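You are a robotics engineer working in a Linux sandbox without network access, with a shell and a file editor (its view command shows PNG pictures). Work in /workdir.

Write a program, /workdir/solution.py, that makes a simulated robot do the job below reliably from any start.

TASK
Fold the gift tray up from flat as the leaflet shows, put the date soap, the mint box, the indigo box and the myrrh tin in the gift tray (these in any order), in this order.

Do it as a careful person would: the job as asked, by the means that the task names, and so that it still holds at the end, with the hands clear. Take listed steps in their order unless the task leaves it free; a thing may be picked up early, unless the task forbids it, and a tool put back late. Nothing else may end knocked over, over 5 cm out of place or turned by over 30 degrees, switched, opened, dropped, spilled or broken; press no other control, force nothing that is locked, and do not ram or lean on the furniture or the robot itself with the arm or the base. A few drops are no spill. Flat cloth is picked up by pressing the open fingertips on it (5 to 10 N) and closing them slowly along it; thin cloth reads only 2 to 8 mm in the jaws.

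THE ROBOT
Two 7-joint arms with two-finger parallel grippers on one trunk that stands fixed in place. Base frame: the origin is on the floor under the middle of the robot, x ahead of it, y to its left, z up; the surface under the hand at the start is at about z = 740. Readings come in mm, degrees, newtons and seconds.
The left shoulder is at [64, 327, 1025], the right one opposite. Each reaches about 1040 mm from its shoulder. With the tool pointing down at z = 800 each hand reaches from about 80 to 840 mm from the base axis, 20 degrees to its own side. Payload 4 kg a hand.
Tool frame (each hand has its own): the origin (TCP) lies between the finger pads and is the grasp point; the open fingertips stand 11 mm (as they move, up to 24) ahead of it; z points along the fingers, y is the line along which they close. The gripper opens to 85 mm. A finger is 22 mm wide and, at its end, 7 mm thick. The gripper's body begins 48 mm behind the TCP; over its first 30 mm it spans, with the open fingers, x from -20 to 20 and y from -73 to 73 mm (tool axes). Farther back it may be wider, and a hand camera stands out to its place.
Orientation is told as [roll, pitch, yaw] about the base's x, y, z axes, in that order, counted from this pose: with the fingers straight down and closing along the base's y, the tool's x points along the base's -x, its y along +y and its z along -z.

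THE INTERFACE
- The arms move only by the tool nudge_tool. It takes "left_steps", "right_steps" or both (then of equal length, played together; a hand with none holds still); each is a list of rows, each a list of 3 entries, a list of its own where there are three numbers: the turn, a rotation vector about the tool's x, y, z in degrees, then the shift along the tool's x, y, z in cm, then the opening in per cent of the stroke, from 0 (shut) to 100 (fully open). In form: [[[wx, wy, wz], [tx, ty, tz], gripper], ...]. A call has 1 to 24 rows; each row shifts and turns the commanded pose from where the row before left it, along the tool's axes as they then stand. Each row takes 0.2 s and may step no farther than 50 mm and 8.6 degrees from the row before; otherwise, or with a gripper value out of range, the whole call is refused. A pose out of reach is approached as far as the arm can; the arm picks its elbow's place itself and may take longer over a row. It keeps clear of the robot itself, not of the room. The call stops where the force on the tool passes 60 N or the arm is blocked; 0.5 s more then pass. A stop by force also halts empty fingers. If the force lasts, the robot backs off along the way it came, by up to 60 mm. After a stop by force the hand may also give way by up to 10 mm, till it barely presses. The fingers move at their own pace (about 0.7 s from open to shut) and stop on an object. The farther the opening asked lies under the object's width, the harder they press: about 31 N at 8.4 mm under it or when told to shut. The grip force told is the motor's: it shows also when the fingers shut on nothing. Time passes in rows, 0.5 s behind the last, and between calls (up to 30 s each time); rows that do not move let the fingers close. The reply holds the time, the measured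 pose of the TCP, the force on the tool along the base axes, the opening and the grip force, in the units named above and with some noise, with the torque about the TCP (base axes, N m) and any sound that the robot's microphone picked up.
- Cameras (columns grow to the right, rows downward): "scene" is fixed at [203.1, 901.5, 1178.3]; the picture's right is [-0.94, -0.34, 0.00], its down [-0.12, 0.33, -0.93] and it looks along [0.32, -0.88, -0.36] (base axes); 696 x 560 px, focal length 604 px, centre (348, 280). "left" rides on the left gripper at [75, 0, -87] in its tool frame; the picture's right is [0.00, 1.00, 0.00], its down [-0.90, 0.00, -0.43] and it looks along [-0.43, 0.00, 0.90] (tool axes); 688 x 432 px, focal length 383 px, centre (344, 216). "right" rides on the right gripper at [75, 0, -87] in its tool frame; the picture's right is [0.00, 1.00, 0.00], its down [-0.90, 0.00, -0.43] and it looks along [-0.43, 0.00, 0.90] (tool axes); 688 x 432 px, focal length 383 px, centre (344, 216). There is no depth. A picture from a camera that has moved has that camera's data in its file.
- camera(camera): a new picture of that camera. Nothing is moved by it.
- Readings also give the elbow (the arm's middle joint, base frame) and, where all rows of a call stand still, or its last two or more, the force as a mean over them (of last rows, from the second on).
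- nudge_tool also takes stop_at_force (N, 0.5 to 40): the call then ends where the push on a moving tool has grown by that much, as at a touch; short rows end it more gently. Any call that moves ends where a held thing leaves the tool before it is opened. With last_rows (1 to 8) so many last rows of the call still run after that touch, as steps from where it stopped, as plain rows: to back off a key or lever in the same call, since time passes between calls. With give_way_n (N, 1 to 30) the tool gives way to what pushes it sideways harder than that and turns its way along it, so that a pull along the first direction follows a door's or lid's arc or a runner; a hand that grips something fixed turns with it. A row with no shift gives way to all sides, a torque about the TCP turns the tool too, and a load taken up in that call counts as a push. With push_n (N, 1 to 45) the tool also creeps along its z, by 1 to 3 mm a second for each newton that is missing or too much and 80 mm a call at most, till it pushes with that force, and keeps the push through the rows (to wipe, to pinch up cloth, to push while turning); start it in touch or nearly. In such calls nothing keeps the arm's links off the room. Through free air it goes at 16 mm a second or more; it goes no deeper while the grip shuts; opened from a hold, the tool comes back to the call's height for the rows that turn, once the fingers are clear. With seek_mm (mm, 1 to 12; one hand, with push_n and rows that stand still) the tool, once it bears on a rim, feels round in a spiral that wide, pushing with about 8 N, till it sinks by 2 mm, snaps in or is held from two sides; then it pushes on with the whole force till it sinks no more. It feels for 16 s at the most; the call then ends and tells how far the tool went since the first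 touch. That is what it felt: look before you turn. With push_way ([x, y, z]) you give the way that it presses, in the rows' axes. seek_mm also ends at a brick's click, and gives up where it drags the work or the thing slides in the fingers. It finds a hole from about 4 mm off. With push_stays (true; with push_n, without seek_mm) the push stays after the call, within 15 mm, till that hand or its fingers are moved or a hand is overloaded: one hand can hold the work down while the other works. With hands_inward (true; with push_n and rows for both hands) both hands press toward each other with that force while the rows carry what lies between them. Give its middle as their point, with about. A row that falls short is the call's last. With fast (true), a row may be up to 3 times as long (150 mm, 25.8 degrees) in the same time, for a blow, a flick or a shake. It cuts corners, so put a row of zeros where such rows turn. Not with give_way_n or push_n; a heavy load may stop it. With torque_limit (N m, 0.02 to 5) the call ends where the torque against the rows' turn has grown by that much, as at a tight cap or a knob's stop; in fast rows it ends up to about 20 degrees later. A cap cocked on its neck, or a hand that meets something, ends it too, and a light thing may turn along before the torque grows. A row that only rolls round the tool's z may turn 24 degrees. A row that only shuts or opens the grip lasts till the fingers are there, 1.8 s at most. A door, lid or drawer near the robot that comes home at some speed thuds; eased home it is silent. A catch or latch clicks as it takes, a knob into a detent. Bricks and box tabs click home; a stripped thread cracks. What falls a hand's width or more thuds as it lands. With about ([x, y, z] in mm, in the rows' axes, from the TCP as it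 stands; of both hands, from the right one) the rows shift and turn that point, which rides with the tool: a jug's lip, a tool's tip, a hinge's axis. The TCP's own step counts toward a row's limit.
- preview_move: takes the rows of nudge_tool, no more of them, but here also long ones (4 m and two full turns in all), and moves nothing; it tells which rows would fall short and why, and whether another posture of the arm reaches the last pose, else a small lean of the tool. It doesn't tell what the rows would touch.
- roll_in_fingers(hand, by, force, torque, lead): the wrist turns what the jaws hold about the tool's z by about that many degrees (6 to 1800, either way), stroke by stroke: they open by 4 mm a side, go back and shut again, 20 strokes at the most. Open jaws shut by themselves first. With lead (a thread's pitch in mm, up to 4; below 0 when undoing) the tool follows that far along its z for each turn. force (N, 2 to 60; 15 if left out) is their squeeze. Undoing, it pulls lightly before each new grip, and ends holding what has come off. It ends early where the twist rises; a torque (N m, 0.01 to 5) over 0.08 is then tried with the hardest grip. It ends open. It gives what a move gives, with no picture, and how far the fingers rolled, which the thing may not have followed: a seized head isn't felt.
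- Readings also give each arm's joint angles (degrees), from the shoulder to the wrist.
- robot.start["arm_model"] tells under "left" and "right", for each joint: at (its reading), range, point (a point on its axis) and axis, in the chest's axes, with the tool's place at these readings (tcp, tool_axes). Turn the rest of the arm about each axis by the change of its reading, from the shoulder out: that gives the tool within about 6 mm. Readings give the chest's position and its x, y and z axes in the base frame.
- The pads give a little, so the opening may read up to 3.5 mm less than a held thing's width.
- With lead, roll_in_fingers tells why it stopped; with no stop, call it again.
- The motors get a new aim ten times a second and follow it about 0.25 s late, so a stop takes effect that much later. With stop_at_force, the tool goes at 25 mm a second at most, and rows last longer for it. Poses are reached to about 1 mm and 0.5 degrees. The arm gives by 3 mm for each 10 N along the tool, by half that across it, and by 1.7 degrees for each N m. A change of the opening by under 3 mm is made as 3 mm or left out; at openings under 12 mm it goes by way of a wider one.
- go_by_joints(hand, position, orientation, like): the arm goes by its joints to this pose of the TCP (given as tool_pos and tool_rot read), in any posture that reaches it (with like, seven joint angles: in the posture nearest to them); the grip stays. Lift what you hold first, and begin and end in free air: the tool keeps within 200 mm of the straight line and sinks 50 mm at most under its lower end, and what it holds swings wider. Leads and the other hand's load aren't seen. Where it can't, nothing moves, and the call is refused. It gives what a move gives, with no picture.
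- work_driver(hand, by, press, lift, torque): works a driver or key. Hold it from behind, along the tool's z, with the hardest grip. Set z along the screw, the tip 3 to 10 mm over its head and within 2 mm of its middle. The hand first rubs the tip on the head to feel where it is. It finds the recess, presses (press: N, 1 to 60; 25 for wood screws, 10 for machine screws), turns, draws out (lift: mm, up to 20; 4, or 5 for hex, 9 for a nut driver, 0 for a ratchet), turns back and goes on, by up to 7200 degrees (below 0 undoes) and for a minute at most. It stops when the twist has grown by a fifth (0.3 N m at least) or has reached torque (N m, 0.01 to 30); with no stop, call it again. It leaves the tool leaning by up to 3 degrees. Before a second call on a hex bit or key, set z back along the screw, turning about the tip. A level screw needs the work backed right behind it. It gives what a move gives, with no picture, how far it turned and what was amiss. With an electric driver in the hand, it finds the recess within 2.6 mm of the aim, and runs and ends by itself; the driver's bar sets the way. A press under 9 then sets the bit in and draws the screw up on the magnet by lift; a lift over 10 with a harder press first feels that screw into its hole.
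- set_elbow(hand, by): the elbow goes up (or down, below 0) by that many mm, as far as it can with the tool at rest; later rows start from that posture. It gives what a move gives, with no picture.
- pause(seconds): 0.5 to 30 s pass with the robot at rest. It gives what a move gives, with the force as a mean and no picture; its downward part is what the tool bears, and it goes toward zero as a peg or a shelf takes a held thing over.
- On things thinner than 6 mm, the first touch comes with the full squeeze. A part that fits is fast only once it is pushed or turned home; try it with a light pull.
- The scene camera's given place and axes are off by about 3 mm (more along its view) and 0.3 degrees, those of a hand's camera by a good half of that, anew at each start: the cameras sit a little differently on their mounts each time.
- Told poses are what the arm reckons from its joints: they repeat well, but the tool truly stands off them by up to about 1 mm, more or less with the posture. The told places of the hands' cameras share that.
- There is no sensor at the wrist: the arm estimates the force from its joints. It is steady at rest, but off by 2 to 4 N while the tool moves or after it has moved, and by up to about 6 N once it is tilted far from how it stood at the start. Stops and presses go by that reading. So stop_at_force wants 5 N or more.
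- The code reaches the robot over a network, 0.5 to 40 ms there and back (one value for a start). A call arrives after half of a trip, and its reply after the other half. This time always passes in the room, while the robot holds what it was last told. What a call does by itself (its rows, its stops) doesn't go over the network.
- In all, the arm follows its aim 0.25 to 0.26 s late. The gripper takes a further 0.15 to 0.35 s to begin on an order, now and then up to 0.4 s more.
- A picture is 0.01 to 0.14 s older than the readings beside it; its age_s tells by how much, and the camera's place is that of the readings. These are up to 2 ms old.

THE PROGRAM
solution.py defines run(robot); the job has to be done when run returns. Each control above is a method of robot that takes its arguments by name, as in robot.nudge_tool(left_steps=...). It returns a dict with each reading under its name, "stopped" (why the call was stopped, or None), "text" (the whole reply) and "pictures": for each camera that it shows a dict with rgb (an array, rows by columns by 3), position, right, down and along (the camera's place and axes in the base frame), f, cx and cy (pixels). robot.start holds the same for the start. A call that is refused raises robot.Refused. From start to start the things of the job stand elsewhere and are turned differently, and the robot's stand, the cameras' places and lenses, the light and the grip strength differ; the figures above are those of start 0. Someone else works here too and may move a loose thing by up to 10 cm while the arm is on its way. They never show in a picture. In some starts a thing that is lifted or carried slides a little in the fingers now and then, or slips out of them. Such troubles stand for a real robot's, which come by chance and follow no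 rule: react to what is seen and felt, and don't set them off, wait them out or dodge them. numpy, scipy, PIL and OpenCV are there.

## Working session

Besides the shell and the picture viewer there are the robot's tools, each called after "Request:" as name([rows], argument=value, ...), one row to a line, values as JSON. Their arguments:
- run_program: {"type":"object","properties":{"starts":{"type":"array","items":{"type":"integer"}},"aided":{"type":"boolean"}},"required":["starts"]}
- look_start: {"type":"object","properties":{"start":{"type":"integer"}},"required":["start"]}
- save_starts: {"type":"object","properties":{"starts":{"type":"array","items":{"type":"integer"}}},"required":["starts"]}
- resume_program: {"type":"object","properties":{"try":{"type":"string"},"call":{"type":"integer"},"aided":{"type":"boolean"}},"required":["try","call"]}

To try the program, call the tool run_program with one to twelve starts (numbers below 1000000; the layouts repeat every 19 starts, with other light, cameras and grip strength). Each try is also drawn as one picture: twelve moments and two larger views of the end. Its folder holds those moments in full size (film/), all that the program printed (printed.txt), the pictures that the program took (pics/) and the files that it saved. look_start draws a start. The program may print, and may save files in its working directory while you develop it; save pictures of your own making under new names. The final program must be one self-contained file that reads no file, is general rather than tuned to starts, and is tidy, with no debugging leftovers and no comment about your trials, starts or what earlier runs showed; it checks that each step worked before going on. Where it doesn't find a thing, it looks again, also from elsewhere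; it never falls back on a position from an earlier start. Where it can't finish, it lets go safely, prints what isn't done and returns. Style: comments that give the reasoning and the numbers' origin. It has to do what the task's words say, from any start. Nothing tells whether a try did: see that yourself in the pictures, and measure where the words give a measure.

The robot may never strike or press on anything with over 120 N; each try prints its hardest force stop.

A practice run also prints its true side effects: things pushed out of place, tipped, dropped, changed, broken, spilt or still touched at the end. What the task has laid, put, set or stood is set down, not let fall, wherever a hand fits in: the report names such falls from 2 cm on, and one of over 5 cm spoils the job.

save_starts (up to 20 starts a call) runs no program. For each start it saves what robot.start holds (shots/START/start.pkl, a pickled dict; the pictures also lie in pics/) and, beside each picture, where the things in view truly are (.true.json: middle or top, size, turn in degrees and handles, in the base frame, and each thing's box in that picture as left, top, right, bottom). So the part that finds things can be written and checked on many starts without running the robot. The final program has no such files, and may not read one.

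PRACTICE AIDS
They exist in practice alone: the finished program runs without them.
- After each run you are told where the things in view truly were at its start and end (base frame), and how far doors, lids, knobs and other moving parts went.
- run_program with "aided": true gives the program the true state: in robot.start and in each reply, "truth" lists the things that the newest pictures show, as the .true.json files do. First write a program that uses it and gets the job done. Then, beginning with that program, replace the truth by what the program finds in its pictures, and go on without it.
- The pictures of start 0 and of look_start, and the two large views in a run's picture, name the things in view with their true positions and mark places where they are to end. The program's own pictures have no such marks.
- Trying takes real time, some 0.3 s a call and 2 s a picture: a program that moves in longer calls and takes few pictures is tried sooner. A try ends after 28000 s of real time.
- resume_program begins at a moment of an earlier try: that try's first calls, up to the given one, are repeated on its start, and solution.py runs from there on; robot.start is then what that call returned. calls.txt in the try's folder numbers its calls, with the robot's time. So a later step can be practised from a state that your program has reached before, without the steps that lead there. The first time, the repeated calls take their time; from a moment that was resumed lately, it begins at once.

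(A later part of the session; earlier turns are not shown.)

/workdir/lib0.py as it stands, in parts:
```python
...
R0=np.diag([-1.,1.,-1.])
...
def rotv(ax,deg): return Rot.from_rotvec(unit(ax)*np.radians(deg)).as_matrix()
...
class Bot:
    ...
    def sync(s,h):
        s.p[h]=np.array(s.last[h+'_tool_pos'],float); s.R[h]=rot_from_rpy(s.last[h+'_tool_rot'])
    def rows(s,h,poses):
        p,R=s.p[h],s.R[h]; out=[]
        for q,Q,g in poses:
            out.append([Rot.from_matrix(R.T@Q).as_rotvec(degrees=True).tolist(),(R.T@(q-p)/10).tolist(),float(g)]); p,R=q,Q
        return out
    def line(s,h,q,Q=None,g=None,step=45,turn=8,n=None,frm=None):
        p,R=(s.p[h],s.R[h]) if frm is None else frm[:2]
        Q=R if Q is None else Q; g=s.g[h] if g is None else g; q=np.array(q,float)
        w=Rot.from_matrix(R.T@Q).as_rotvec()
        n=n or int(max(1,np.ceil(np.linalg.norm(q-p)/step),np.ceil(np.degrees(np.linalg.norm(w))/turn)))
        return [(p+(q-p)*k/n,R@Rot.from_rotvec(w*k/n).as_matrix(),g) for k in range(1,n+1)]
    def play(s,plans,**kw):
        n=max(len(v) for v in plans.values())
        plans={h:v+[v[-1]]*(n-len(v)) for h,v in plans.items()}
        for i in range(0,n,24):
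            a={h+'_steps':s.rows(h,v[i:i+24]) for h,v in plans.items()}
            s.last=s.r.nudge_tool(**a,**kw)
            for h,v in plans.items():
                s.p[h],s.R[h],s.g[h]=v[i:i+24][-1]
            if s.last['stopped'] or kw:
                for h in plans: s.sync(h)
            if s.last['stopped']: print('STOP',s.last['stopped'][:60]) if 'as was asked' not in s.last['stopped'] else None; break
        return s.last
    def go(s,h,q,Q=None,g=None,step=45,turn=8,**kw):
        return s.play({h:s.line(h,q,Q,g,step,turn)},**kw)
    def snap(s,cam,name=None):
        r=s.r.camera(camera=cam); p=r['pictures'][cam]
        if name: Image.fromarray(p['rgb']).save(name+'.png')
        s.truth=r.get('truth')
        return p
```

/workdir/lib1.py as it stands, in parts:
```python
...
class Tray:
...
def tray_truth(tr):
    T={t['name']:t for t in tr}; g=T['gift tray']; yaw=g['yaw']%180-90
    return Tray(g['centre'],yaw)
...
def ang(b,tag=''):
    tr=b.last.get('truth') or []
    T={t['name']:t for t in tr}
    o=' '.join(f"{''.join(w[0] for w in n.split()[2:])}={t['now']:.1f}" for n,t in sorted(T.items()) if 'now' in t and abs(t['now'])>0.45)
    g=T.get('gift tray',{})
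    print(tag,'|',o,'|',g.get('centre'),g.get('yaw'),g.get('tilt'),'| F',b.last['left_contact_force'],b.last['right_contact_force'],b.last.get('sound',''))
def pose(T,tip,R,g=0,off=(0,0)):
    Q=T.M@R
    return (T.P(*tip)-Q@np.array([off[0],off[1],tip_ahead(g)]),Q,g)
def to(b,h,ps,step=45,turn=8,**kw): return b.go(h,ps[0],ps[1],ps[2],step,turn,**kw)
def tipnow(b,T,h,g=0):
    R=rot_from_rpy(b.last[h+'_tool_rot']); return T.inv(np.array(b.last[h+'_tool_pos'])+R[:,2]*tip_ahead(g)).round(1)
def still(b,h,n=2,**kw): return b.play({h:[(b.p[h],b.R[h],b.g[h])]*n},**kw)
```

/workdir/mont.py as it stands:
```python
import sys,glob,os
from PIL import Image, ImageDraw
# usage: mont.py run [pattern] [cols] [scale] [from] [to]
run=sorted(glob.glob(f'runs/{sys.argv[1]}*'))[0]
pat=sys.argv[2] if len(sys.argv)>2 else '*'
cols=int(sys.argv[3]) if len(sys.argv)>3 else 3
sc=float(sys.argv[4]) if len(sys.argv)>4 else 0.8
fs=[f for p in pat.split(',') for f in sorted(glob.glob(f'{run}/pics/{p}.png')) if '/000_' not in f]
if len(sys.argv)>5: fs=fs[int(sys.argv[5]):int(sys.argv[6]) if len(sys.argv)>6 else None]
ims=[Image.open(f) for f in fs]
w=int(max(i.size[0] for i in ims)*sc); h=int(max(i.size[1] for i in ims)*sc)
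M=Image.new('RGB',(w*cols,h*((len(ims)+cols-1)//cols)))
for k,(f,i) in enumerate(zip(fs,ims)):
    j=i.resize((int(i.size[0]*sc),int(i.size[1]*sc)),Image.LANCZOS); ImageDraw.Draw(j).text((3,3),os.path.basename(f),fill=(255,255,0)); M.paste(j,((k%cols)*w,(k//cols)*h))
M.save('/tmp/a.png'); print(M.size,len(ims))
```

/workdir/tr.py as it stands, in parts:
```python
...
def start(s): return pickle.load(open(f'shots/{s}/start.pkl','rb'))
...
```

Request:
run_program(starts=[0], aided=true)

```text
start 0: the program ran to its end; ended at 84 s after 43 calls; force stops 0; side effects: gift tray is still touched; picture: runs/015_start0/film.png
truly, at the start (base frame, mm): gift tray middle [586.0, 111.0, 741.0], turned -82.0 degrees; date soap middle [629.0, 391.0, 757.0], turned 117.0 degrees; gift tray inside top [590.0, 111.0, 742.0], turned -82.0 degrees; mint box middle [400.0, 361.0, 762.0], turned -174.0 degrees; indigo box middle [532.0, -167.0, 755.0], turned 102.0 degrees; myrrh tin middle [519.0, -281.0, 756.0], turned -143.0 degrees; gift tray right front ear middle [515.0, -33.0, 741.0], turned to 0.0 degrees (shut 90.0, open 0.0); gift tray right inner wall middle [612.0, -76.0, 741.0], turned to 0.0 degrees (shut 90.0, open 0.0); gift tray right wall top middle [608.0, -48.0, 741.0], turned to 0.0 degrees (shut 90.0, open 0.0); gift tray right outer wall middle [604.0, -20.0, 741.0], turned to 0.0 degrees (shut 90.0, open 0.0); gift tray left front ear middle [478.0, 230.0, 741.0], turned to 0.0 degrees (shut 90.0, open 0.0); gift tray left inner wall middle [560.0, 297.0, 741.0], turned to 0.0 degrees (shut 90.0, open 0.0); gift tray left wall top middle [564.0, 270.0, 741.0], turned to 0.0 degrees (shut 90.0, open 0.0); gift tray right back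 ear middle [694.0, -8.0, 741.0], turned to 0.0 degrees (shut 90.0, open 0.0); gift tray left outer wall middle [568.0, 241.0, 741.0], turned to 0.0 degrees (shut 90.0, open 0.0); gift tray front wall middle [495.0, 98.0, 741.0], turned to 0.0 degrees (shut 90.0, open 0.0)
truly, at the end (base frame, mm): gift tray middle [449.0, 94.0, 741.0], turned -87.0 degrees; date soap middle [629.0, 391.0, 757.0], turned 117.0 degrees; gift tray inside top [453.0, 94.0, 742.0], turned -87.0 degrees; mint box middle [400.0, 361.0, 762.0], turned -174.0 degrees; indigo box middle [532.0, -167.0, 755.0], turned 102.0 degrees; myrrh tin middle [519.0, -281.0, 756.0], turned -143.0 degrees; gift tray left outer wall middle [442.0, 226.0, 741.0], turned to 0.0 degrees (shut 90.0, open 0.0); gift tray back wall middle [541.0, 99.0, 741.0], turned to 0.1 degrees (shut 90.0, open 0.0); gift tray front wall middle [374.0, 90.0, 765.0], turned to 68.6 degrees (shut 90.0, open 0.0); gift tray left wall top middle [440.0, 254.0, 741.0], turned to -0.0 degrees (shut 90.0, open 0.0); gift tray left back ear middle [532.0, 232.0, 741.0], turned to 0.0 degrees (shut 90.0, open 0.0); gift tray left front ear middle [367.0, 222.0, 764.0], turned to 0.0 degrees (shut 90.0, open 0.0); gift tray left inner wall middle [439.0, 282.0, 741.0], turned to -0.0 degrees (shut 90.0, open 0.0); gift tray right front ear middle [382.0, -43.0, 764.0], turned to 0.0 degrees (shut 90.0, open 0.0); gift tray right outer wall middle [457.0, -38.0, 741.0], turned to 0.0 degrees (shut 90.0, open 0.0); gift tray right back ear middle [547.0, -33.0, 741.0], turned to 0.0 degrees (shut 90.0, open 0.0)
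truly, parts that move: gift tray right front ear turns from 90 (shut) to 0 (open) degrees: 0 at the start, 0 to 0 on the way, 0 at the end; gift tray right inner wall turns from 90 (shut) to 0 (open) degrees: 0 at the start, 0 to 0 on the way, -0 at the end; gift tray right wall top turns from 90 (shut) to 0 (open) degrees: 0 at the start, 0 to 0 on the way, -0 at the end; gift tray right outer wall turns from 90 (shut) to 0 (open) degrees: 0 at the start, 0 to 0 on the way, 0 at the end; gift tray left front ear turns from 90 (shut) to 0 (open) degrees: 0 at the start, 0 to 0 on the way, 0 at the end; gift tray left inner wall turns from 90 (shut) to 0 (open) degrees: 0 at the start, 0 to 0 on the way, -0 at the end; gift tray left wall top turns from 90 (shut) to 0 (open) degrees: 0 at the start, 0 to 0 on the way, -0 at the end; gift tray right back ear turns from 90 (shut) to 0 (open) degrees: 0 at the start, 0 to 0 on the way, 0 at the end
[586. 111. 740.] 8.0
[-0.6 -0.1  1.6]
press |  | [586.0, 111.0, 741.0] -82.0 0 | F [-3.2, 2.9, 12.4] [1.6, -1.1, 1.0] 
dragged |  | [449.0, 95.0, 741.0] -87.0 0 | F [5.4, 0.1, 8.9] [1.6, -1.2, 1.2] 
[ 4.3 -0.1 -1.2]
STOP stopped in row 1 (left hand): the held thing left the tool; 
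up |  | [448.0, 95.0, 741.0] -87.0 0 | F [-0.4, 0.3, -1.3] [0.9, 0.3, 1.7] 
[448.  95. 740.] 3.0
hold |  | [448.0, 94.0, 741.0] -87.0 0 | F [-4.0, 1.8, 26.8] [0.9, 0.4, 1.0] 
dip |  | [448.0, 94.0, 741.0] -87.0 0 | F [-3.5, 1.3, 24.8] [-1.9, -1.1, 1.1] 
at |  | [448.0, 94.0, 741.0] -87.0 0 | F [-3.3, 1.3, 24.4] [-5.0, 0.0, 2.2] 
at 20 | fw=18.2 | [449.0, 94.0, 741.0] -87.0 0 | F [-3.0, 1.3, 24.5] [-4.1, 0.3, -3.9] 
  back 0 | fw=4.0 | [449.0, 94.0, 741.0] -87.0 0 | F [-3.1, 1.3, 24.8] [-2.0, -0.5, 1.3] 
at 40 | fw=39.4 | [449.0, 94.0, 741.0] -87.0 0 | F [-2.8, 1.2, 24.3] [-4.1, -1.7, -1.8] 
  back 0 | fw=17.8 | [449.0, 94.0, 741.0] -87.0 0 | F [-2.8, 1.2, 24.6] [-0.3, 0.2, 1.8] 
at 60 | fw=60.0 | [449.0, 94.0, 741.0] -87.0 0 | F [-2.6, 1.1, 24.3] [-3.6, 1.3, 0.4] 
  back 0 | fw=29.2 | [449.0, 94.0, 741.0] -87.0 0 | F [-2.4, 1.1, 24.1] [-1.3, -0.9, 2.2] 
at 90 | fw=89.9 | [449.0, 94.0, 741.0] -87.0 0 | F [-2.2, 1.1, 24.2] [-4.1, -1.7, 0.9] 
  back 20 | fw=46.0 | [449.0, 94.0, 741.0] -87.0 0 | F [-2.2, 0.9, 24.2] [-0.5, 0.9, 1.9] 
at 110 | fw=109.4 | [449.0, 94.0, 741.0] -87.0 0 | F [-2.1, 0.9, 24.1] [-5.2, 1.7, 2.9] 
  back 40 | fw=57.3 | [449.0, 94.0, 741.0] -87.0 0 | F [-2.2, 0.8, 24.2] [0.2, 1.4, -0.2] 
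at 130 | fw=129.4 | [449.0, 94.0, 741.0] -87.0 0 | F [-2.0, 0.8, 24.1] [-2.4, 0.7, 3.2] 
  back 60 | fw=68.6 | [449.0, 94.0, 741.0] -87.0 0 | F [-1.9, 0.7, 24.1] [-0.3, -0.5, 2.8] 
free | fw=68.6 | [449.0, 94.0, 741.0] -87.0 0 | F [-1.8, 0.6, 24.1] [-1.1, 0.9, -0.2] 
later | fw=68.6 | [449.0, 94.0, 741.0] -87.0 0 | F [-1.6, 0.6, 23.9] [-0.2, 0.8, 0.3]
```

```bash
cd /workdir; python - <<'E'
s=open('lib0.py').read()
old=s[s.index("    def play"):s.index("    def go(")]
new='''    def play(s,plans,**kw):
        n=max(len(v) for v in plans.values())
        plans={h:v+[v[-1]]*(n-len(v)) for h,v in plans.items()}
        i=0
        while i<n:
            a={h+'_steps':s.rows(h,v[i:i+24]) for h,v in plans.items()}
            s.last=s.r.nudge_tool(**a,**kw)
            for h,v in plans.items():
                s.p[h],s.R[h],s.g[h]=v[i:i+24][-1]
            why=s.last['stopped']
            if why or kw:
                for h in plans: s.sync(h)
            if why and 'left the tool' in why and not getattr(s,'carry',False):
                k=int(why.split('row ')[1].split()[0].strip(':;,'))
                return s.play({h:s.line(h,*v[i+k-1])+v[i+k:] for h,v in plans.items()},**kw)
            if why: print('STOP',why[:160]) if 'as was asked' not in why else None; break
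            i+=24
        return s.last
'''
open('lib0.py','w').write(s.replace(old,new))
E
cat > lib2.py <<'E'
def see(b):
    b.snap('scene'); b.last['truth']=b.truth; return tray_truth(b.truth)
def hold(b,h,T,a,bb,R=R0,F=25,top=70,g=100):
    to(b,h,pose(T,(a,bb,top),R,g)); to(b,h,pose(T,(a,bb,12),R,g))
    to(b,h,pose(T,(a,bb,-5),R,g),step=5,stop_at_force=6)
    still(b,h,4,push_n=F,push_stays=True,push_way=(b.R[h].T@[0,0,-1]).tolist())
def up(b,h,z=100,step=45):
    b.sync(h); q=b.p[h].copy(); q[2]=740+z; b.go(h,q,step=step)
def drag(b,h,T,G,a=0,bb=0):
    hold(b,h,T,a,bb,F=15); z=tipnow(b,T,h,100)[2]
    to(b,h,pose(G,(a,bb,z),R0,100),step=12,turn=3,push_n=15); ang(b,'dragged'); up(b,h)
def wallpose(T,side,bb,th,lean,L=51,ca=None,out=0,s=15,r=42):
    # side -1 front, +1 back
    ca=66*side if ca is None else ca
    ln=lean if th<100 else lean*max(0,1-(th-100)/40)
    R=rotv([0,1,0],ln*side)@R0
    t=np.radians(th); e=np.array([side*np.cos(t),0,np.sin(t)]); n=np.array([side*np.sin(t),0,-np.cos(t)])
    c=np.array([ca,bb,1.])
    if th<90-lean: tip=c+L*e+n+R[:,2]*s
    else: tip=c+min(r,L-s+(th-90+lean)/5)*e+n
    tip=tip+[side*out,0,0]
    tip[2]=max(tip[2],2+22*np.sin(np.radians(ln))) if side>0 else tip[2]
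    return pose(T,tip,R,0,(11*side,0))
def arc(f,t0,t1,d=6): return [f(t) for t in np.linspace(t0,t1,int(abs(t1-t0)/d)+2)]
def above(ps,dz): return (ps[0]+[0,0,dz],ps[1],ps[2])
def earpose(T,side,end,ph,r=42,z=8):
    # side: front -1/back +1; end: right -1/left +1; closed fingers, default yaw
    t=np.radians(ph); e=np.array([-side*np.sin(t),end*np.cos(t),0]); n=np.array([side*np.cos(t),end*np.sin(t),0])
    half=11*abs(n[0])+7.5*abs(n[1])
    return pose(T,np.array([side*66.,end*103.,z])+r*e+n*(1+half),R0,0)
E
cat > exp.py <<'E'
def run(robot):
    b=Bot(robot); T=tray_truth(robot.start['truth']); print(T.c,T.yaw)
    to(b,'right',pose(T,(-200,-200,200),R0))
    drag(b,'left',T,Tray((436,95),2.7)); T=see(b); print(T.c,T.yaw)
    hold(b,'left',T,97,45,rotv([0,1,0],10)@R0,F=15); ang(b,'hold back')
    f=lambda th,out=0: wallpose(T,-1,-55,th,20,L=183,ca=66,out=out)
    to(b,'right',above(f(0,12),90)); to(b,'right',f(0,12),step=20); to(b,'right',f(0),step=6)
    b.play({'right':arc(f,0,55,4)}); ang(b,'lifted'); b.snap('scene')
    b.play({'right':arc(f,55,15,5)}); to(b,'right',f(15,30)); ang(b,'free')
    up(b,'left',30,step=5); up(b,'left',100); T=see(b); ang(b,'released')
    hold(b,'left',T,25,45); 
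    f=lambda th,out=0: wallpose(T,-1,-55,th,20,out=out)
    to(b,'right',above(f(0,12),40)); to(b,'right',f(0,12),step=20); to(b,'right',f(0),step=6)
    res=0
    for th in (150,165):
        b.play({'right':arc(f,res,th)}); still(b,'right'); ang(b,f'fw {th}'); b.snap('scene')
        b.play({'right':arc(f,th,65,8)}); ang(b,'  back'); res=65
    up(b,'right',120); up(b,'left',20); T=see(b)
    hold(b,'left',T,-25,45); 
    f=lambda th,out=0: wallpose(T,1,-55,th,15,out=out)
    to(b,'right',above(f(20,12),100)); to(b,'right',f(20,12),step=20); b.snap('scene'); to(b,'right',f(20),step=6); ang(b,'at')
    b.play({'right':arc(f,20,160)}); still(b,'right'); ang(b,f'bw'); b.snap('scene')
    b.play({'right':arc(f,160,65,8)}); ang(b,'  back')
    up(b,'right',120); T=see(b)
    for side in (-1,1):
        f=lambda ph: earpose(T,side,-1,ph)
        to(b,'right',above(f(-25),100)); to(b,'right',f(-25),step=25)
        b.play({'right':arc(f,-25,90,10)}); ang(b,'ear 90')
        b.play({'right':arc(f,90,160,10)}); ang(b,'ear 160'); b.snap('scene')
        b.play({'right':arc(f,160,65,10)}); ang(b,'  back'); up(b,'right',110)
    b.snap('right'); b.snap('scene'); up(b,'left'); ang(b,'end')
E
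cat lib0.py lib1.py lib2.py exp.py > solution.py
```

```text
(no output)
```

Request:
run_program(starts=[0], aided=true)

```text
start 0: the program crashed; ended at 85 s after 61 calls; force stops 2, the hardest at 90 N; side effects: gift tray is still touched; gift tray right front ear is still touched; picture: runs/016_start0/film.png
truly, at the start (base frame, mm): gift tray middle [586.0, 111.0, 741.0], turned -82.0 degrees; date soap middle [629.0, 391.0, 757.0], turned 117.0 degrees; gift tray inside top [590.0, 111.0, 742.0], turned -82.0 degrees; mint box middle [400.0, 361.0, 762.0], turned -174.0 degrees; indigo box middle [532.0, -167.0, 755.0], turned 102.0 degrees; myrrh tin middle [519.0, -281.0, 756.0], turned -143.0 degrees; gift tray right front ear middle [515.0, -33.0, 741.0], turned to 0.0 degrees (shut 90.0, open 0.0); gift tray right inner wall middle [612.0, -76.0, 741.0], turned to 0.0 degrees (shut 90.0, open 0.0); gift tray right wall top middle [608.0, -48.0, 741.0], turned to 0.0 degrees (shut 90.0, open 0.0); gift tray right outer wall middle [604.0, -20.0, 741.0], turned to 0.0 degrees (shut 90.0, open 0.0); gift tray left front ear middle [478.0, 230.0, 741.0], turned to 0.0 degrees (shut 90.0, open 0.0); gift tray left inner wall middle [560.0, 297.0, 741.0], turned to 0.0 degrees (shut 90.0, open 0.0); gift tray left wall top middle [564.0, 270.0, 741.0], turned to 0.0 degrees (shut 90.0, open 0.0); gift tray right back ear middle [694.0, -8.0, 741.0], turned to 0.0 degrees (shut 90.0, open 0.0); gift tray left outer wall middle [568.0, 241.0, 741.0], turned to 0.0 degrees (shut 90.0, open 0.0); gift tray front wall middle [495.0, 98.0, 741.0], turned to 0.0 degrees (shut 90.0, open 0.0)
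truly, at the end (base frame, mm): gift tray middle [449.0, 93.0, 741.0], turned -87.0 degrees; date soap middle [629.0, 391.0, 757.0], turned 117.0 degrees; gift tray inside top [453.0, 93.0, 742.0], turned -87.0 degrees; mint box middle [400.0, 361.0, 762.0], turned -174.0 degrees; myrrh tin middle [519.0, -281.0, 756.0], turned -143.0 degrees; gift tray right front ear middle [374.0, -41.0, 764.0], turned to -26.0 degrees (shut 90.0, open 0.0); gift tray front wall middle [380.0, 89.0, 767.0], turned to 83.0 degrees (shut 90.0, open 0.0); gift tray left outer wall middle [442.0, 225.0, 741.0], turned to 0.0 degrees (shut 90.0, open 0.0); gift tray left front ear middle [358.0, 216.0, 764.0], turned to -32.7 degrees (shut 90.0, open 0.0); gift tray back wall middle [519.0, 96.0, 767.0], turned to 81.6 degrees (shut 90.0, open 0.0); gift tray left wall top middle [441.0, 253.0, 741.0], turned to -0.0 degrees (shut 90.0, open 0.0); gift tray right outer wall middle [456.0, -39.0, 741.0], turned to 0.2 degrees (shut 90.0, open 0.0); gift tray right wall top middle [457.0, -67.0, 741.0], turned to -0.0 degrees (shut 90.0, open 0.0); gift tray right inner wall middle [459.0, -95.0, 741.0], turned to -0.0 degrees (shut 90.0, open 0.0); gift tray left back ear middle [519.0, 228.0, 765.0], turned to -14.8 degrees (shut 90.0, open 0.0); gift tray left inner wall middle [439.0, 281.0, 741.0], turned to -0.0 degrees (shut 90.0, open 0.0)
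truly, parts that move: gift tray right front ear turns from 90 (shut) to 0 (open) degrees: 0 at the start, -66.8 to 0.1 on the way, -26 at the end; gift tray right inner wall turns from 90 (shut) to 0 (open) degrees: 0 at the start, 0 to 0 on the way, -0 at the end; gift tray right wall top turns from 90 (shut) to 0 (open) degrees: 0 at the start, 0 to 0 on the way, -0 at the end; gift tray right outer wall turns from 90 (shut) to 0 (open) degrees: 0 at the start, 0 to 0.4 on the way, 0.2 at the end; gift tray left front ear turns from 90 (shut) to 0 (open) degrees: 0 at the start, -66.8 to 0.1 on the way, -32.7 at the end; gift tray left inner wall turns from 90 (shut) to 0 (open) degrees: 0 at the start, 0 to 0 on the way, -0 at the end; gift tray left wall top turns from 90 (shut) to 0 (open) degrees: 0 at the start, 0 to 0 on the way, -0 at the end; gift tray right back ear turns from 90 (shut) to 0 (open) degrees: 0 at the start, -34 to 0.1 on the way, -14.8 at the end
 | F [6.2, -0.3, 12.9] [-0.5, 0.4, 1.3] 
[446.  93. 740.] 3.0
hold back |  | [446.0, 93.0, 741.0] -87.0 0 | F [-3.5, 0.6, 14.8] [1.4, -0.6, -0.7] 
lifted | bw=44.3 fw=4.8 | [473.0, 94.0, 801.0] -86.0 53 | F [-1.9, 0.8, 14.8] [-2.5, -1.0, -0.9] 
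free | bw=15.3 fw=1.3 low=0.5 | [448.0, 93.0, 758.0] -86.0 15 | F [-1.8, 0.5, 13.8] [0.8, -0.4, 1.0] 
released | bw=14.8 fw=1.2 | [447.0, 93.0, 741.0] -87.0 0 | F [0.3, -0.7, -1.3] [0.2, -0.4, 1.2] 
fw 150 | bw=14.8 fw=146.1 lfe=-18.2 rfe=-18.2 | [448.0, 93.0, 741.0] -87.0 0 | F [-3.1, 3.0, 25.4] [-4.7, -1.4, 7.5] 
  back | bw=14.8 fw=77.3 lfe=-4.9 rfe=-4.9 | [448.0, 93.0, 741.0] -87.0 0 | F [-3.1, 3.0, 25.1] [-1.1, 0.4, 1.4] 
fw 165 | bw=14.8 fw=160.4 lfe=-66.6 rfe=-66.6 | [448.0, 93.0, 741.0] -87.0 0 | F [-3.0, 2.9, 25.3] [-2.2, -2.8, 6.7] 
  back | bw=14.8 fw=87.0 lfe=-32.2 rfe=-32.2 | [448.0, 93.0, 741.0] -87.0 0 | F [-2.9, 3.0, 25.4] [-0.1, -1.3, -0.2] 
at | bw=17.1 fw=87.0 lfe=-32.2 | [448.0, 93.0, 741.0] -87.0 0 | F [-4.1, 3.3, 24.1] [6.3, 1.3, 0.6] 
bw | bw=152.1 fw=87.0 lbe=-34.0 lfe=-32.2 rbe=-34.0 rfe=-32.2 | [448.0, 93.0, 741.0] -87.0 0 | F [-3.9, 3.2, 23.8] [3.3, -0.2, 10.8] 
  back | bw=81.7 fw=87.0 lbe=-14.8 lfe=-32.1 rbe=-14.8 | [448.0, 93.0, 741.0] -87.0 0 | F [-3.9, 3.1, 23.9] [-0.6, -1.4, 1.0] 
STOP stopped in row 4 (right hand): the force on the tool passed its limit at 77 N (the readings are from after the stop); the commanded pose is now the measured one
STOP stopped in row 2 (right hand): the force on the tool passed its limit at 90 N (the readings are from after the stop); the commanded pose is now the measured one
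ear 90 | bw=81.6 fw=83.0 lbe=-14.8 lfe=-32.7 rfe=-26.0 | [449.0, 93.0, 741.0] -87.0 0 | F [-0.2, -0.4, 1.9] [-1.1, -1.4, 4.1] 
Traceback (most recent call last):
  File "solution.py", line 137, in run
    b.play({'right':arc(f,90,160,10)}); ang(b,'ear 160'); b.snap('scene')
    ~~~~~~^^^^^^^^^^^^^^^^^^^^^^^^^^^^
  File "solution.py", line 35, in play
    s.last=s.r.nudge_tool(**a,**kw)
           ~~~~~~~~~~~~~~^^^^^^^^^^
Refused: row 1 steps farther than a row can; nothing moved
```

```bash
cd /workdir; python mont.py 016 '*scene*' 3 0.9; cat runs/016*/calls.txt | cut -c1-110 | tail -40
```

```text
(1878, 1512) 9
21 30.7 s nudge_tool
22 31.7 s nudge_tool
23 31.7 s camera
24 32.8 s nudge_tool
25 33.7 s nudge_tool
26 35.0 s nudge_tool
27 36.4 s nudge_tool
28 37.1 s nudge_tool
29 38.0 s nudge_tool
30 39.1 s nudge_tool
31 44.5 s nudge_tool
32 45.6 s nudge_tool
33 46.5 s nudge_tool
34 46.5 s camera
35 49.4 s nudge_tool
36 53.5 s nudge_tool
37 54.5 s nudge_tool
38 54.5 s camera
39 57.8 s nudge_tool
40 58.7 s nudge_tool
41 59.5 s nudge_tool
42 59.5 s camera
43 60.4 s nudge_tool
44 61.3 s nudge_tool
45 62.3 s nudge_tool
46 63.6 s nudge_tool
47 67.1 s nudge_tool
48 68.6 s nudge_tool
49 68.6 s camera
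50 69.8 s nudge_tool
51 75.1 s nudge_tool
52 75.8 s nudge_tool
53 76.7 s nudge_tool
54 76.7 s camera
55 79.8 s nudge_tool
56 80.8 s nudge_tool
57 80.8 s camera
58 82.6 s nudge_tool
59 84.0 s nudge_tool
60 84.9 s nudge_tool
```

View /tmp/a.png

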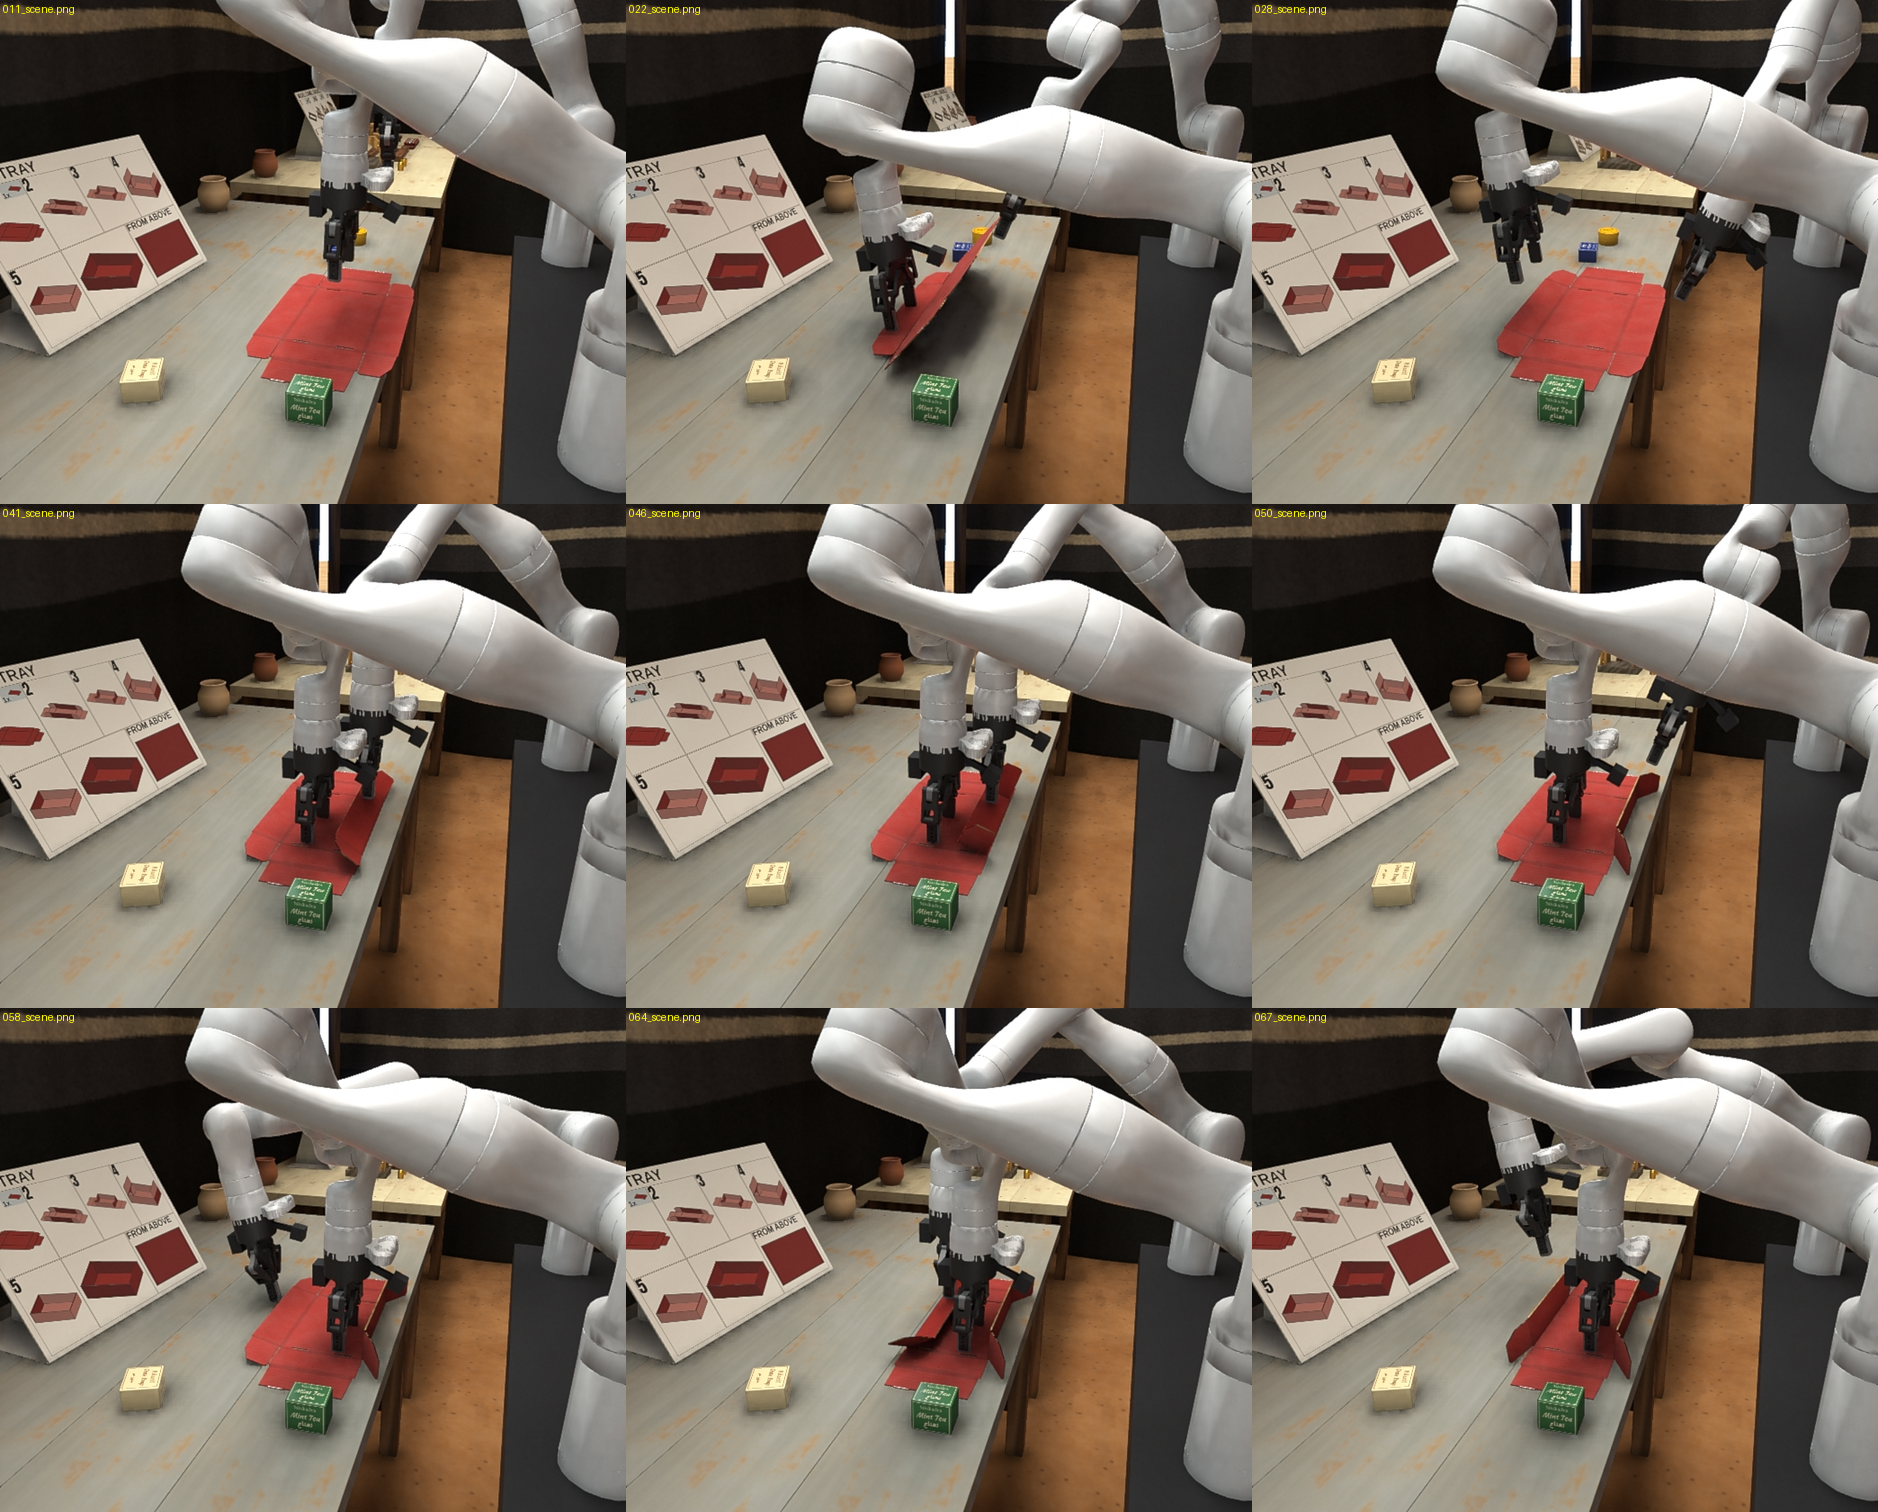

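```bash
cd /workdir; cat >> lib2.py <<'E'
def down(b,h,ps,dz=90,F=12):
    to(b,h,above(ps,dz)); r=to(b,h,ps,step=20,stop_at_force=F)
    if r['stopped']: raise RuntimeError('hit on way down')
def endpose(T,end,a,uz,tilt,w,t):
    R=rotv([1,0,0],-end*tilt)@R0
    return pose(T,(a,end*(105.7-uz[0]),uz[1]),R,w/0.85,(0,-end*(w/2+t)))
def chain(t1,be,r):
    d=lambda t: np.array([-np.cos(np.radians(t)),np.sin(np.radians(t))])
    n=lambda t: np.array([-np.sin(np.radians(t)),-np.cos(np.radians(t))])
    return np.array([0,1.])+52.3*d(t1)+4.7*d(t1+be/2)+r*d(t1+be)+n(t1+be)
def through(b,h,way,step=10,turn=5,**kw):
    ps=[]; frm=(b.p[h],b.R[h])
    for q in way: ps+=b.line(h,*q,step=step,turn=turn,frm=frm); frm=q
    return b.play({h:ps},**kw)
def roll_end(b,h,T,end):
    zd=np.array([np.sin(np.radians(20)),-np.cos(np.radians(20))])
    A=lambda t1,be,a=-50,out=0: endpose(T,end,a,chain(t1,be,50)+12*zd-[out,0],20,0,7)
    down(b,h,A(0,0,out=15)); b.snap(h); to(b,h,A(0,0),step=5); ang(b,'at flap')
    through(b,h,[A(15,6),A(30,14,-40)]); ang(b,'A30')
    through(b,h,[A(42,26,-20)]); ang(b,'A42'); b.snap('scene')
    B=lambda t1,be,r,tilt,w,a=0: endpose(T,end,a,chain(t1,be,r),tilt,w,7)
    through(b,h,[B(55,35,35,25,30)]); still(b,h,3); ang(b,'B55')
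    through(b,h,[B(68,45,30,32,30)]); ang(b,'B68'); b.snap(h)
    through(b,h,[B(80,55,27,40,30)],stop_at_force=25); ang(b,'B80'); b.snap('scene')
    C=lambda z,tilt,w: endpose(T,end,0,(-1.5,z),tilt,w,-w)
    for q in (C(40,40,30),C(33,20,30),C(25,0,30)):
        through(b,h,[q],stop_at_force=25); ang(b,'C'); b.snap(h)
    for w in (22,14,7):
        q=C(25,0,w); b.go(h,q[0],q[1]); b.go(h,q[0],q[1],q[2]); ang(b,f"w {w} {b.last[h+'_opening']} {b.last[h+'_grip_force']}")
    b.go(h,b.p[h],g=0); ang(b,f"shut {b.last[h+'_opening']}"); print(b.last['text']); b.snap(h)
    b.go(h,b.p[h],g=30); ang(b,'open'); up(b,h,120); b.snap(h); ang(b,'off')
E
cat > exp.py <<'E'
def run(robot):
    b=Bot(robot); T=tray_truth(robot.start['truth']); print(T.c,T.yaw)
    to(b,'right',pose(T,(-200,-200,200),R0))
    drag(b,'left',T,Tray((436,95),2.7)); T=see(b); print(T.c,T.yaw)
    hold(b,'left',T,88,45,rotv([0,1,0],20)@R0,F=15); ang(b,'hold back')
    f=lambda th,out=0: wallpose(T,-1,-55,th,20,L=183,ca=66,out=out)
    down(b,'right',f(0,12)); to(b,'right',f(0),step=6)
    b.play({'right':arc(f,0,60,4)}); ang(b,'lifted'); b.snap('scene')
    b.play({'right':arc(f,60,30,5)}); ang(b,'30'); b.play({'right':arc(f,30,18,5)}); ang(b,'18'); to(b,'right',f(18,30)); ang(b,'free')
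    up(b,'left',30,step=5); up(b,'left',100); T=see(b); ang(b,'released')
    hold(b,'left',T,25,45); 
    f=lambda th,out=0: wallpose(T,-1,-55,th,20,out=out)
    down(b,'right',f(0,12),40); to(b,'right',f(0),step=6)
    b.play({'right':arc(f,0,150)}); still(b,'right'); ang(b,f'fw')
    b.play({'right':arc(f,150,65,8)}); ang(b,'  back')
    up(b,'right',120); up(b,'left',20); T=see(b)
    hold(b,'left',T,-25,45); 
    f=lambda th,out=0: wallpose(T,1,-55,th,12,out=out)
    down(b,'right',f(15,12),110); to(b,'right',f(15),step=6); ang(b,'at')
    b.play({'right':arc(f,15,152)}); still(b,'right'); ang(b,f'bw')
    b.play({'right':arc(f,152,65,8)}); ang(b,'  back')
    up(b,'right',120); up(b,'left',20); T=see(b)
    for h,o,end in (('right','left',-1),('left','right',1)):
        if end>0: to(b,'left',pose(T,(0,200,110),R0,0))
        hold(b,o,T,0,-45*end,top=110 if end>0 else 30)
        for side in (-1,1):
            f=lambda ph: earpose(T,side,end,ph)
            down(b,h,f(-50),100)
            b.play({h:arc(f,-50,90,10)}); ang(b,'ear 90')
            b.play({h:arc(f,90,150,10)}); ang(b,'ear 150'); b.snap(h)
            b.play({h:arc(f,150,55,10)}); ang(b,'  back'); up(b,h,110)
        b.snap(h); up(b,o,110); T=see(b)
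    to(b,'left',pose(T,(0,250,150),R0,100))
    drag(b,'right',T,Tray((376,95),2.7)); T=see(b); print(T.c,T.yaw)
    to(b,'right',pose(T,(0,-200,120),R0,0))
    hold(b,'left',T,10,45,top=110)
    roll_end(b,'right',T,-1)
    up(b,'left'); see(b); ang(b,'end')
E
cat lib0.py lib1.py lib2.py exp.py > solution.py
```

```text
(no output)
```

Request:
run_program(starts=[0], aided=true)

```text
start 0: the program crashed; ended at 132 s after 79 calls; force stops 0; side effects: gift tray is still touched; picture: runs/017_start0/film.png
truly, at the start (base frame, mm): gift tray middle [586.0, 111.0, 741.0], turned -82.0 degrees; date soap middle [629.0, 391.0, 757.0], turned 117.0 degrees; gift tray inside top [590.0, 111.0, 742.0], turned -82.0 degrees; mint box middle [400.0, 361.0, 762.0], turned -174.0 degrees; indigo box middle [532.0, -167.0, 755.0], turned 102.0 degrees; myrrh tin middle [519.0, -281.0, 756.0], turned -143.0 degrees; gift tray right front ear middle [515.0, -33.0, 741.0], turned to 0.0 degrees (shut 90.0, open 0.0); gift tray right inner wall middle [612.0, -76.0, 741.0], turned to 0.0 degrees (shut 90.0, open 0.0); gift tray right wall top middle [608.0, -48.0, 741.0], turned to 0.0 degrees (shut 90.0, open 0.0); gift tray right outer wall middle [604.0, -20.0, 741.0], turned to 0.0 degrees (shut 90.0, open 0.0); gift tray left front ear middle [478.0, 230.0, 741.0], turned to 0.0 degrees (shut 90.0, open 0.0); gift tray left inner wall middle [560.0, 297.0, 741.0], turned to 0.0 degrees (shut 90.0, open 0.0); gift tray left wall top middle [564.0, 270.0, 741.0], turned to 0.0 degrees (shut 90.0, open 0.0); gift tray right back ear middle [694.0, -8.0, 741.0], turned to 0.0 degrees (shut 90.0, open 0.0); gift tray left outer wall middle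 [568.0, 241.0, 741.0], turned to 0.0 degrees (shut 90.0, open 0.0); gift tray front wall middle [495.0, 98.0, 741.0], turned to 0.0 degrees (shut 90.0, open 0.0)
truly, at the end (base frame, mm): gift tray middle [450.0, 95.0, 741.0], turned -86.0 degrees; date soap middle [629.0, 391.0, 757.0], turned 117.0 degrees; gift tray inside top [454.0, 96.0, 742.0], turned -86.0 degrees; mint box middle [400.0, 361.0, 762.0], turned -174.0 degrees; indigo box middle [532.0, -167.0, 755.0], turned 102.0 degrees; gift tray left front ear middle [363.0, 222.0, 762.0], turned to -2.9 degrees (shut 90.0, open 0.0); gift tray right back ear middle [507.0, -13.0, 774.0], turned to 72.6 degrees (shut 90.0, open 0.0); gift tray right front ear middle [407.0, -18.0, 776.0], turned to 77.3 degrees (shut 90.0, open 0.0); gift tray right outer wall middle [460.0, -36.0, 741.0], turned to 0.0 degrees (shut 90.0, open 0.0); gift tray back wall middle [525.0, 101.0, 765.0], turned to 69.6 degrees (shut 90.0, open 0.0); gift tray front wall middle [373.0, 90.0, 764.0], turned to 63.9 degrees (shut 90.0, open 0.0); gift tray left outer wall middle [441.0, 227.0, 741.0], turned to 0.3 degrees (shut 90.0, open 0.0); gift tray right wall top middle [462.0, -65.0, 741.0], turned to 1.1 degrees (shut 90.0, open 0.0); gift tray left wall top middle [439.0, 255.0, 741.0], turned to -0.0 degrees (shut 90.0, open 0.0); gift tray left inner wall middle [437.0, 283.0, 741.0], turned to -0.0 degrees (shut 90.0, open 0.0); gift tray right inner wall middle [464.0, -92.0, 742.0], turned to 0.0 degrees (shut 90.0, open 0.0)
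truly, parts that move: gift tray right front ear turns from 90 (shut) to 0 (open) degrees: 0 at the start, -16.4 to 153.9 on the way, 77.3 at the end; gift tray right inner wall turns from 90 (shut) to 0 (open) degrees: 0 at the start, 0 to 0 on the way, 0 at the end; gift tray right wall top turns from 90 (shut) to 0 (open) degrees: 0 at the start, 0 to 1.1 on the way, 1.1 at the end; gift tray right outer wall turns from 90 (shut) to 0 (open) degrees: 0 at the start, 0 to 0.5 on the way, 0 at the end; gift tray left front ear turns from 90 (shut) to 0 (open) degrees: 0 at the start, -16.4 to 0.1 on the way, -2.9 at the end; gift tray left inner wall turns from 90 (shut) to 0 (open) degrees: 0 at the start, 0 to 0 on the way, -0 at the end; gift tray left wall top turns from 90 (shut) to 0 (open) degrees: 0 at the start, 0 to 0 on the way, -0 at the end; gift tray right back ear turns from 90 (shut) to 0 (open) degrees: 0 at the start, -15.1 to 142.5 on the way, 72.6 at the end
 [0.8, 0.8, 0.8] 
lifted | bw=58.9 fw=4.2 low=0.6 row=0.5 | [479.0, 96.0, 798.0] -86.0 59 | F [-2.7, 1.6, 15.3] [-1.7, -0.6, 0.7] 
30 | bw=29.6 fw=2.0 low=0.6 row=0.5 | [455.0, 95.0, 774.0] -86.0 30 | F [-2.7, 1.5, 15.5] [-0.2, 0.2, 2.3] 
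18 | bw=21.7 fw=1.4 low=0.6 row=0.5 | [451.0, 94.0, 765.0] -86.0 22 | F [-2.5, 1.4, 15.3] [0.5, 0.3, 1.2] 
free | bw=21.7 fw=1.4 low=0.6 row=0.5 | [451.0, 94.0, 765.0] -86.0 22 | F [-2.6, 1.4, 15.2] [0.9, 0.1, 0.3] 
released | bw=21.1 fw=1.0 | [447.0, 94.0, 741.0] -87.0 0 | F [-0.3, -0.7, -1.2] [0.4, -0.4, 1.0] 
fw | bw=21.1 fw=145.4 lfe=-16.4 rfe=-16.4 | [448.0, 94.0, 741.0] -86.0 0 | F [-1.7, 1.5, 25.5] [-4.9, -1.1, 7.4] 
  back | bw=21.1 fw=76.9 lfe=-2.9 rfe=-2.9 | [448.0, 94.0, 741.0] -86.0 0 | F [-1.8, 1.6, 25.8] [0.5, -1.1, 1.6] 
at | bw=21.1 fw=76.9 lfe=-2.9 | [447.0, 94.0, 741.0] -86.0 0 | F [-4.6, 2.9, 25.8] [0.5, 0.2, -1.1] 
bw | bw=145.2 fw=76.9 lbe=-15.1 lfe=-2.9 rbe=-15.1 rfe=-2.9 | [447.0, 94.0, 741.0] -86.0 0 | F [-4.0, 1.4, 25.6] [3.5, -0.7, 6.6] 
  back | bw=76.6 fw=76.9 lbe=-2.2 lfe=-2.9 rbe=-2.2 | [447.0, 94.0, 741.0] -86.0 0 | F [-4.1, 1.4, 25.6] [0.9, -0.7, 0.6] 
ear 90 | bw=76.5 fw=91.5 lbe=-2.2 lfe=-2.9 rbe=-2.2 rfe=96.4 rwt=1.1 | [453.0, 95.0, 741.0] -85.0 0 | F [0.4, 3.1, 24.9] [-1.7, -5.8, 3.5] 
ear 150 | bw=76.5 fw=77.4 lbe=-2.2 lfe=-2.9 rfe=153.9 rwt=1.1 | [453.0, 95.0, 741.0] -85.0 0 | F [0.3, 2.8, 25.1] [1.0, -1.8, -0.8] 
  back | bw=76.5 fw=63.9 lbe=-2.2 lfe=-2.9 rbe=-2.2 rfe=78.0 rwt=1.1 | [453.0, 95.0, 741.0] -85.0 0 | F [0.4, 2.8, 24.9] [5.6, 1.4, 12.2] 
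ear 90 | bw=91.5 fw=63.9 lbe=-2.1 lfe=-2.9 rbe=95.8 rfe=77.3 rwt=1.1 | [450.0, 95.0, 741.0] -86.0 0 | F [-0.9, 2.5, 24.8] [3.1, -5.1, 2.3] 
ear 150 | bw=76.4 fw=63.9 lbe=-2.1 lfe=-2.9 rbe=142.5 rfe=77.3 rwt=1.1 | [450.0, 95.0, 741.0] -86.0 0 | F [-0.8, 2.7, 24.9] [-2.0, -2.3, 0.5] 
  back | bw=69.6 fw=63.9 lbe=-2.1 lfe=-2.9 rbe=75.4 rfe=77.3 rwt=1.1 | [450.0, 95.0, 741.0] -86.0 0 | F [-0.6, 2.7, 24.6] [-5.7, 0.5, 8.5] 
Traceback (most recent call last):
  File "solution.py", line 167, in run
    down(b,h,f(-50),100)
    ~~~~^^^^^^^^^^^^^^^^
  File "solution.py", line 111, in down
    if r['stopped']: raise RuntimeError('hit on way down')
                     ^^^^^^^^^^^^^^^^^^^^^^^^^^^^^^^^^^^^^
RuntimeError: hit on way down
```

```bash
cd /workdir; python mont.py 017 '*right*' 3 0.9; ls runs/017*/film
```

```text
(1857, 388) 3
00_0s.png
01_12s.png
02_25s.png
03_34s.png
04_41s.png
05_56s.png
06_68s.png
07_81s.png
08_86s.png
09_100s.png
10_119s.png
11_132s.png
```

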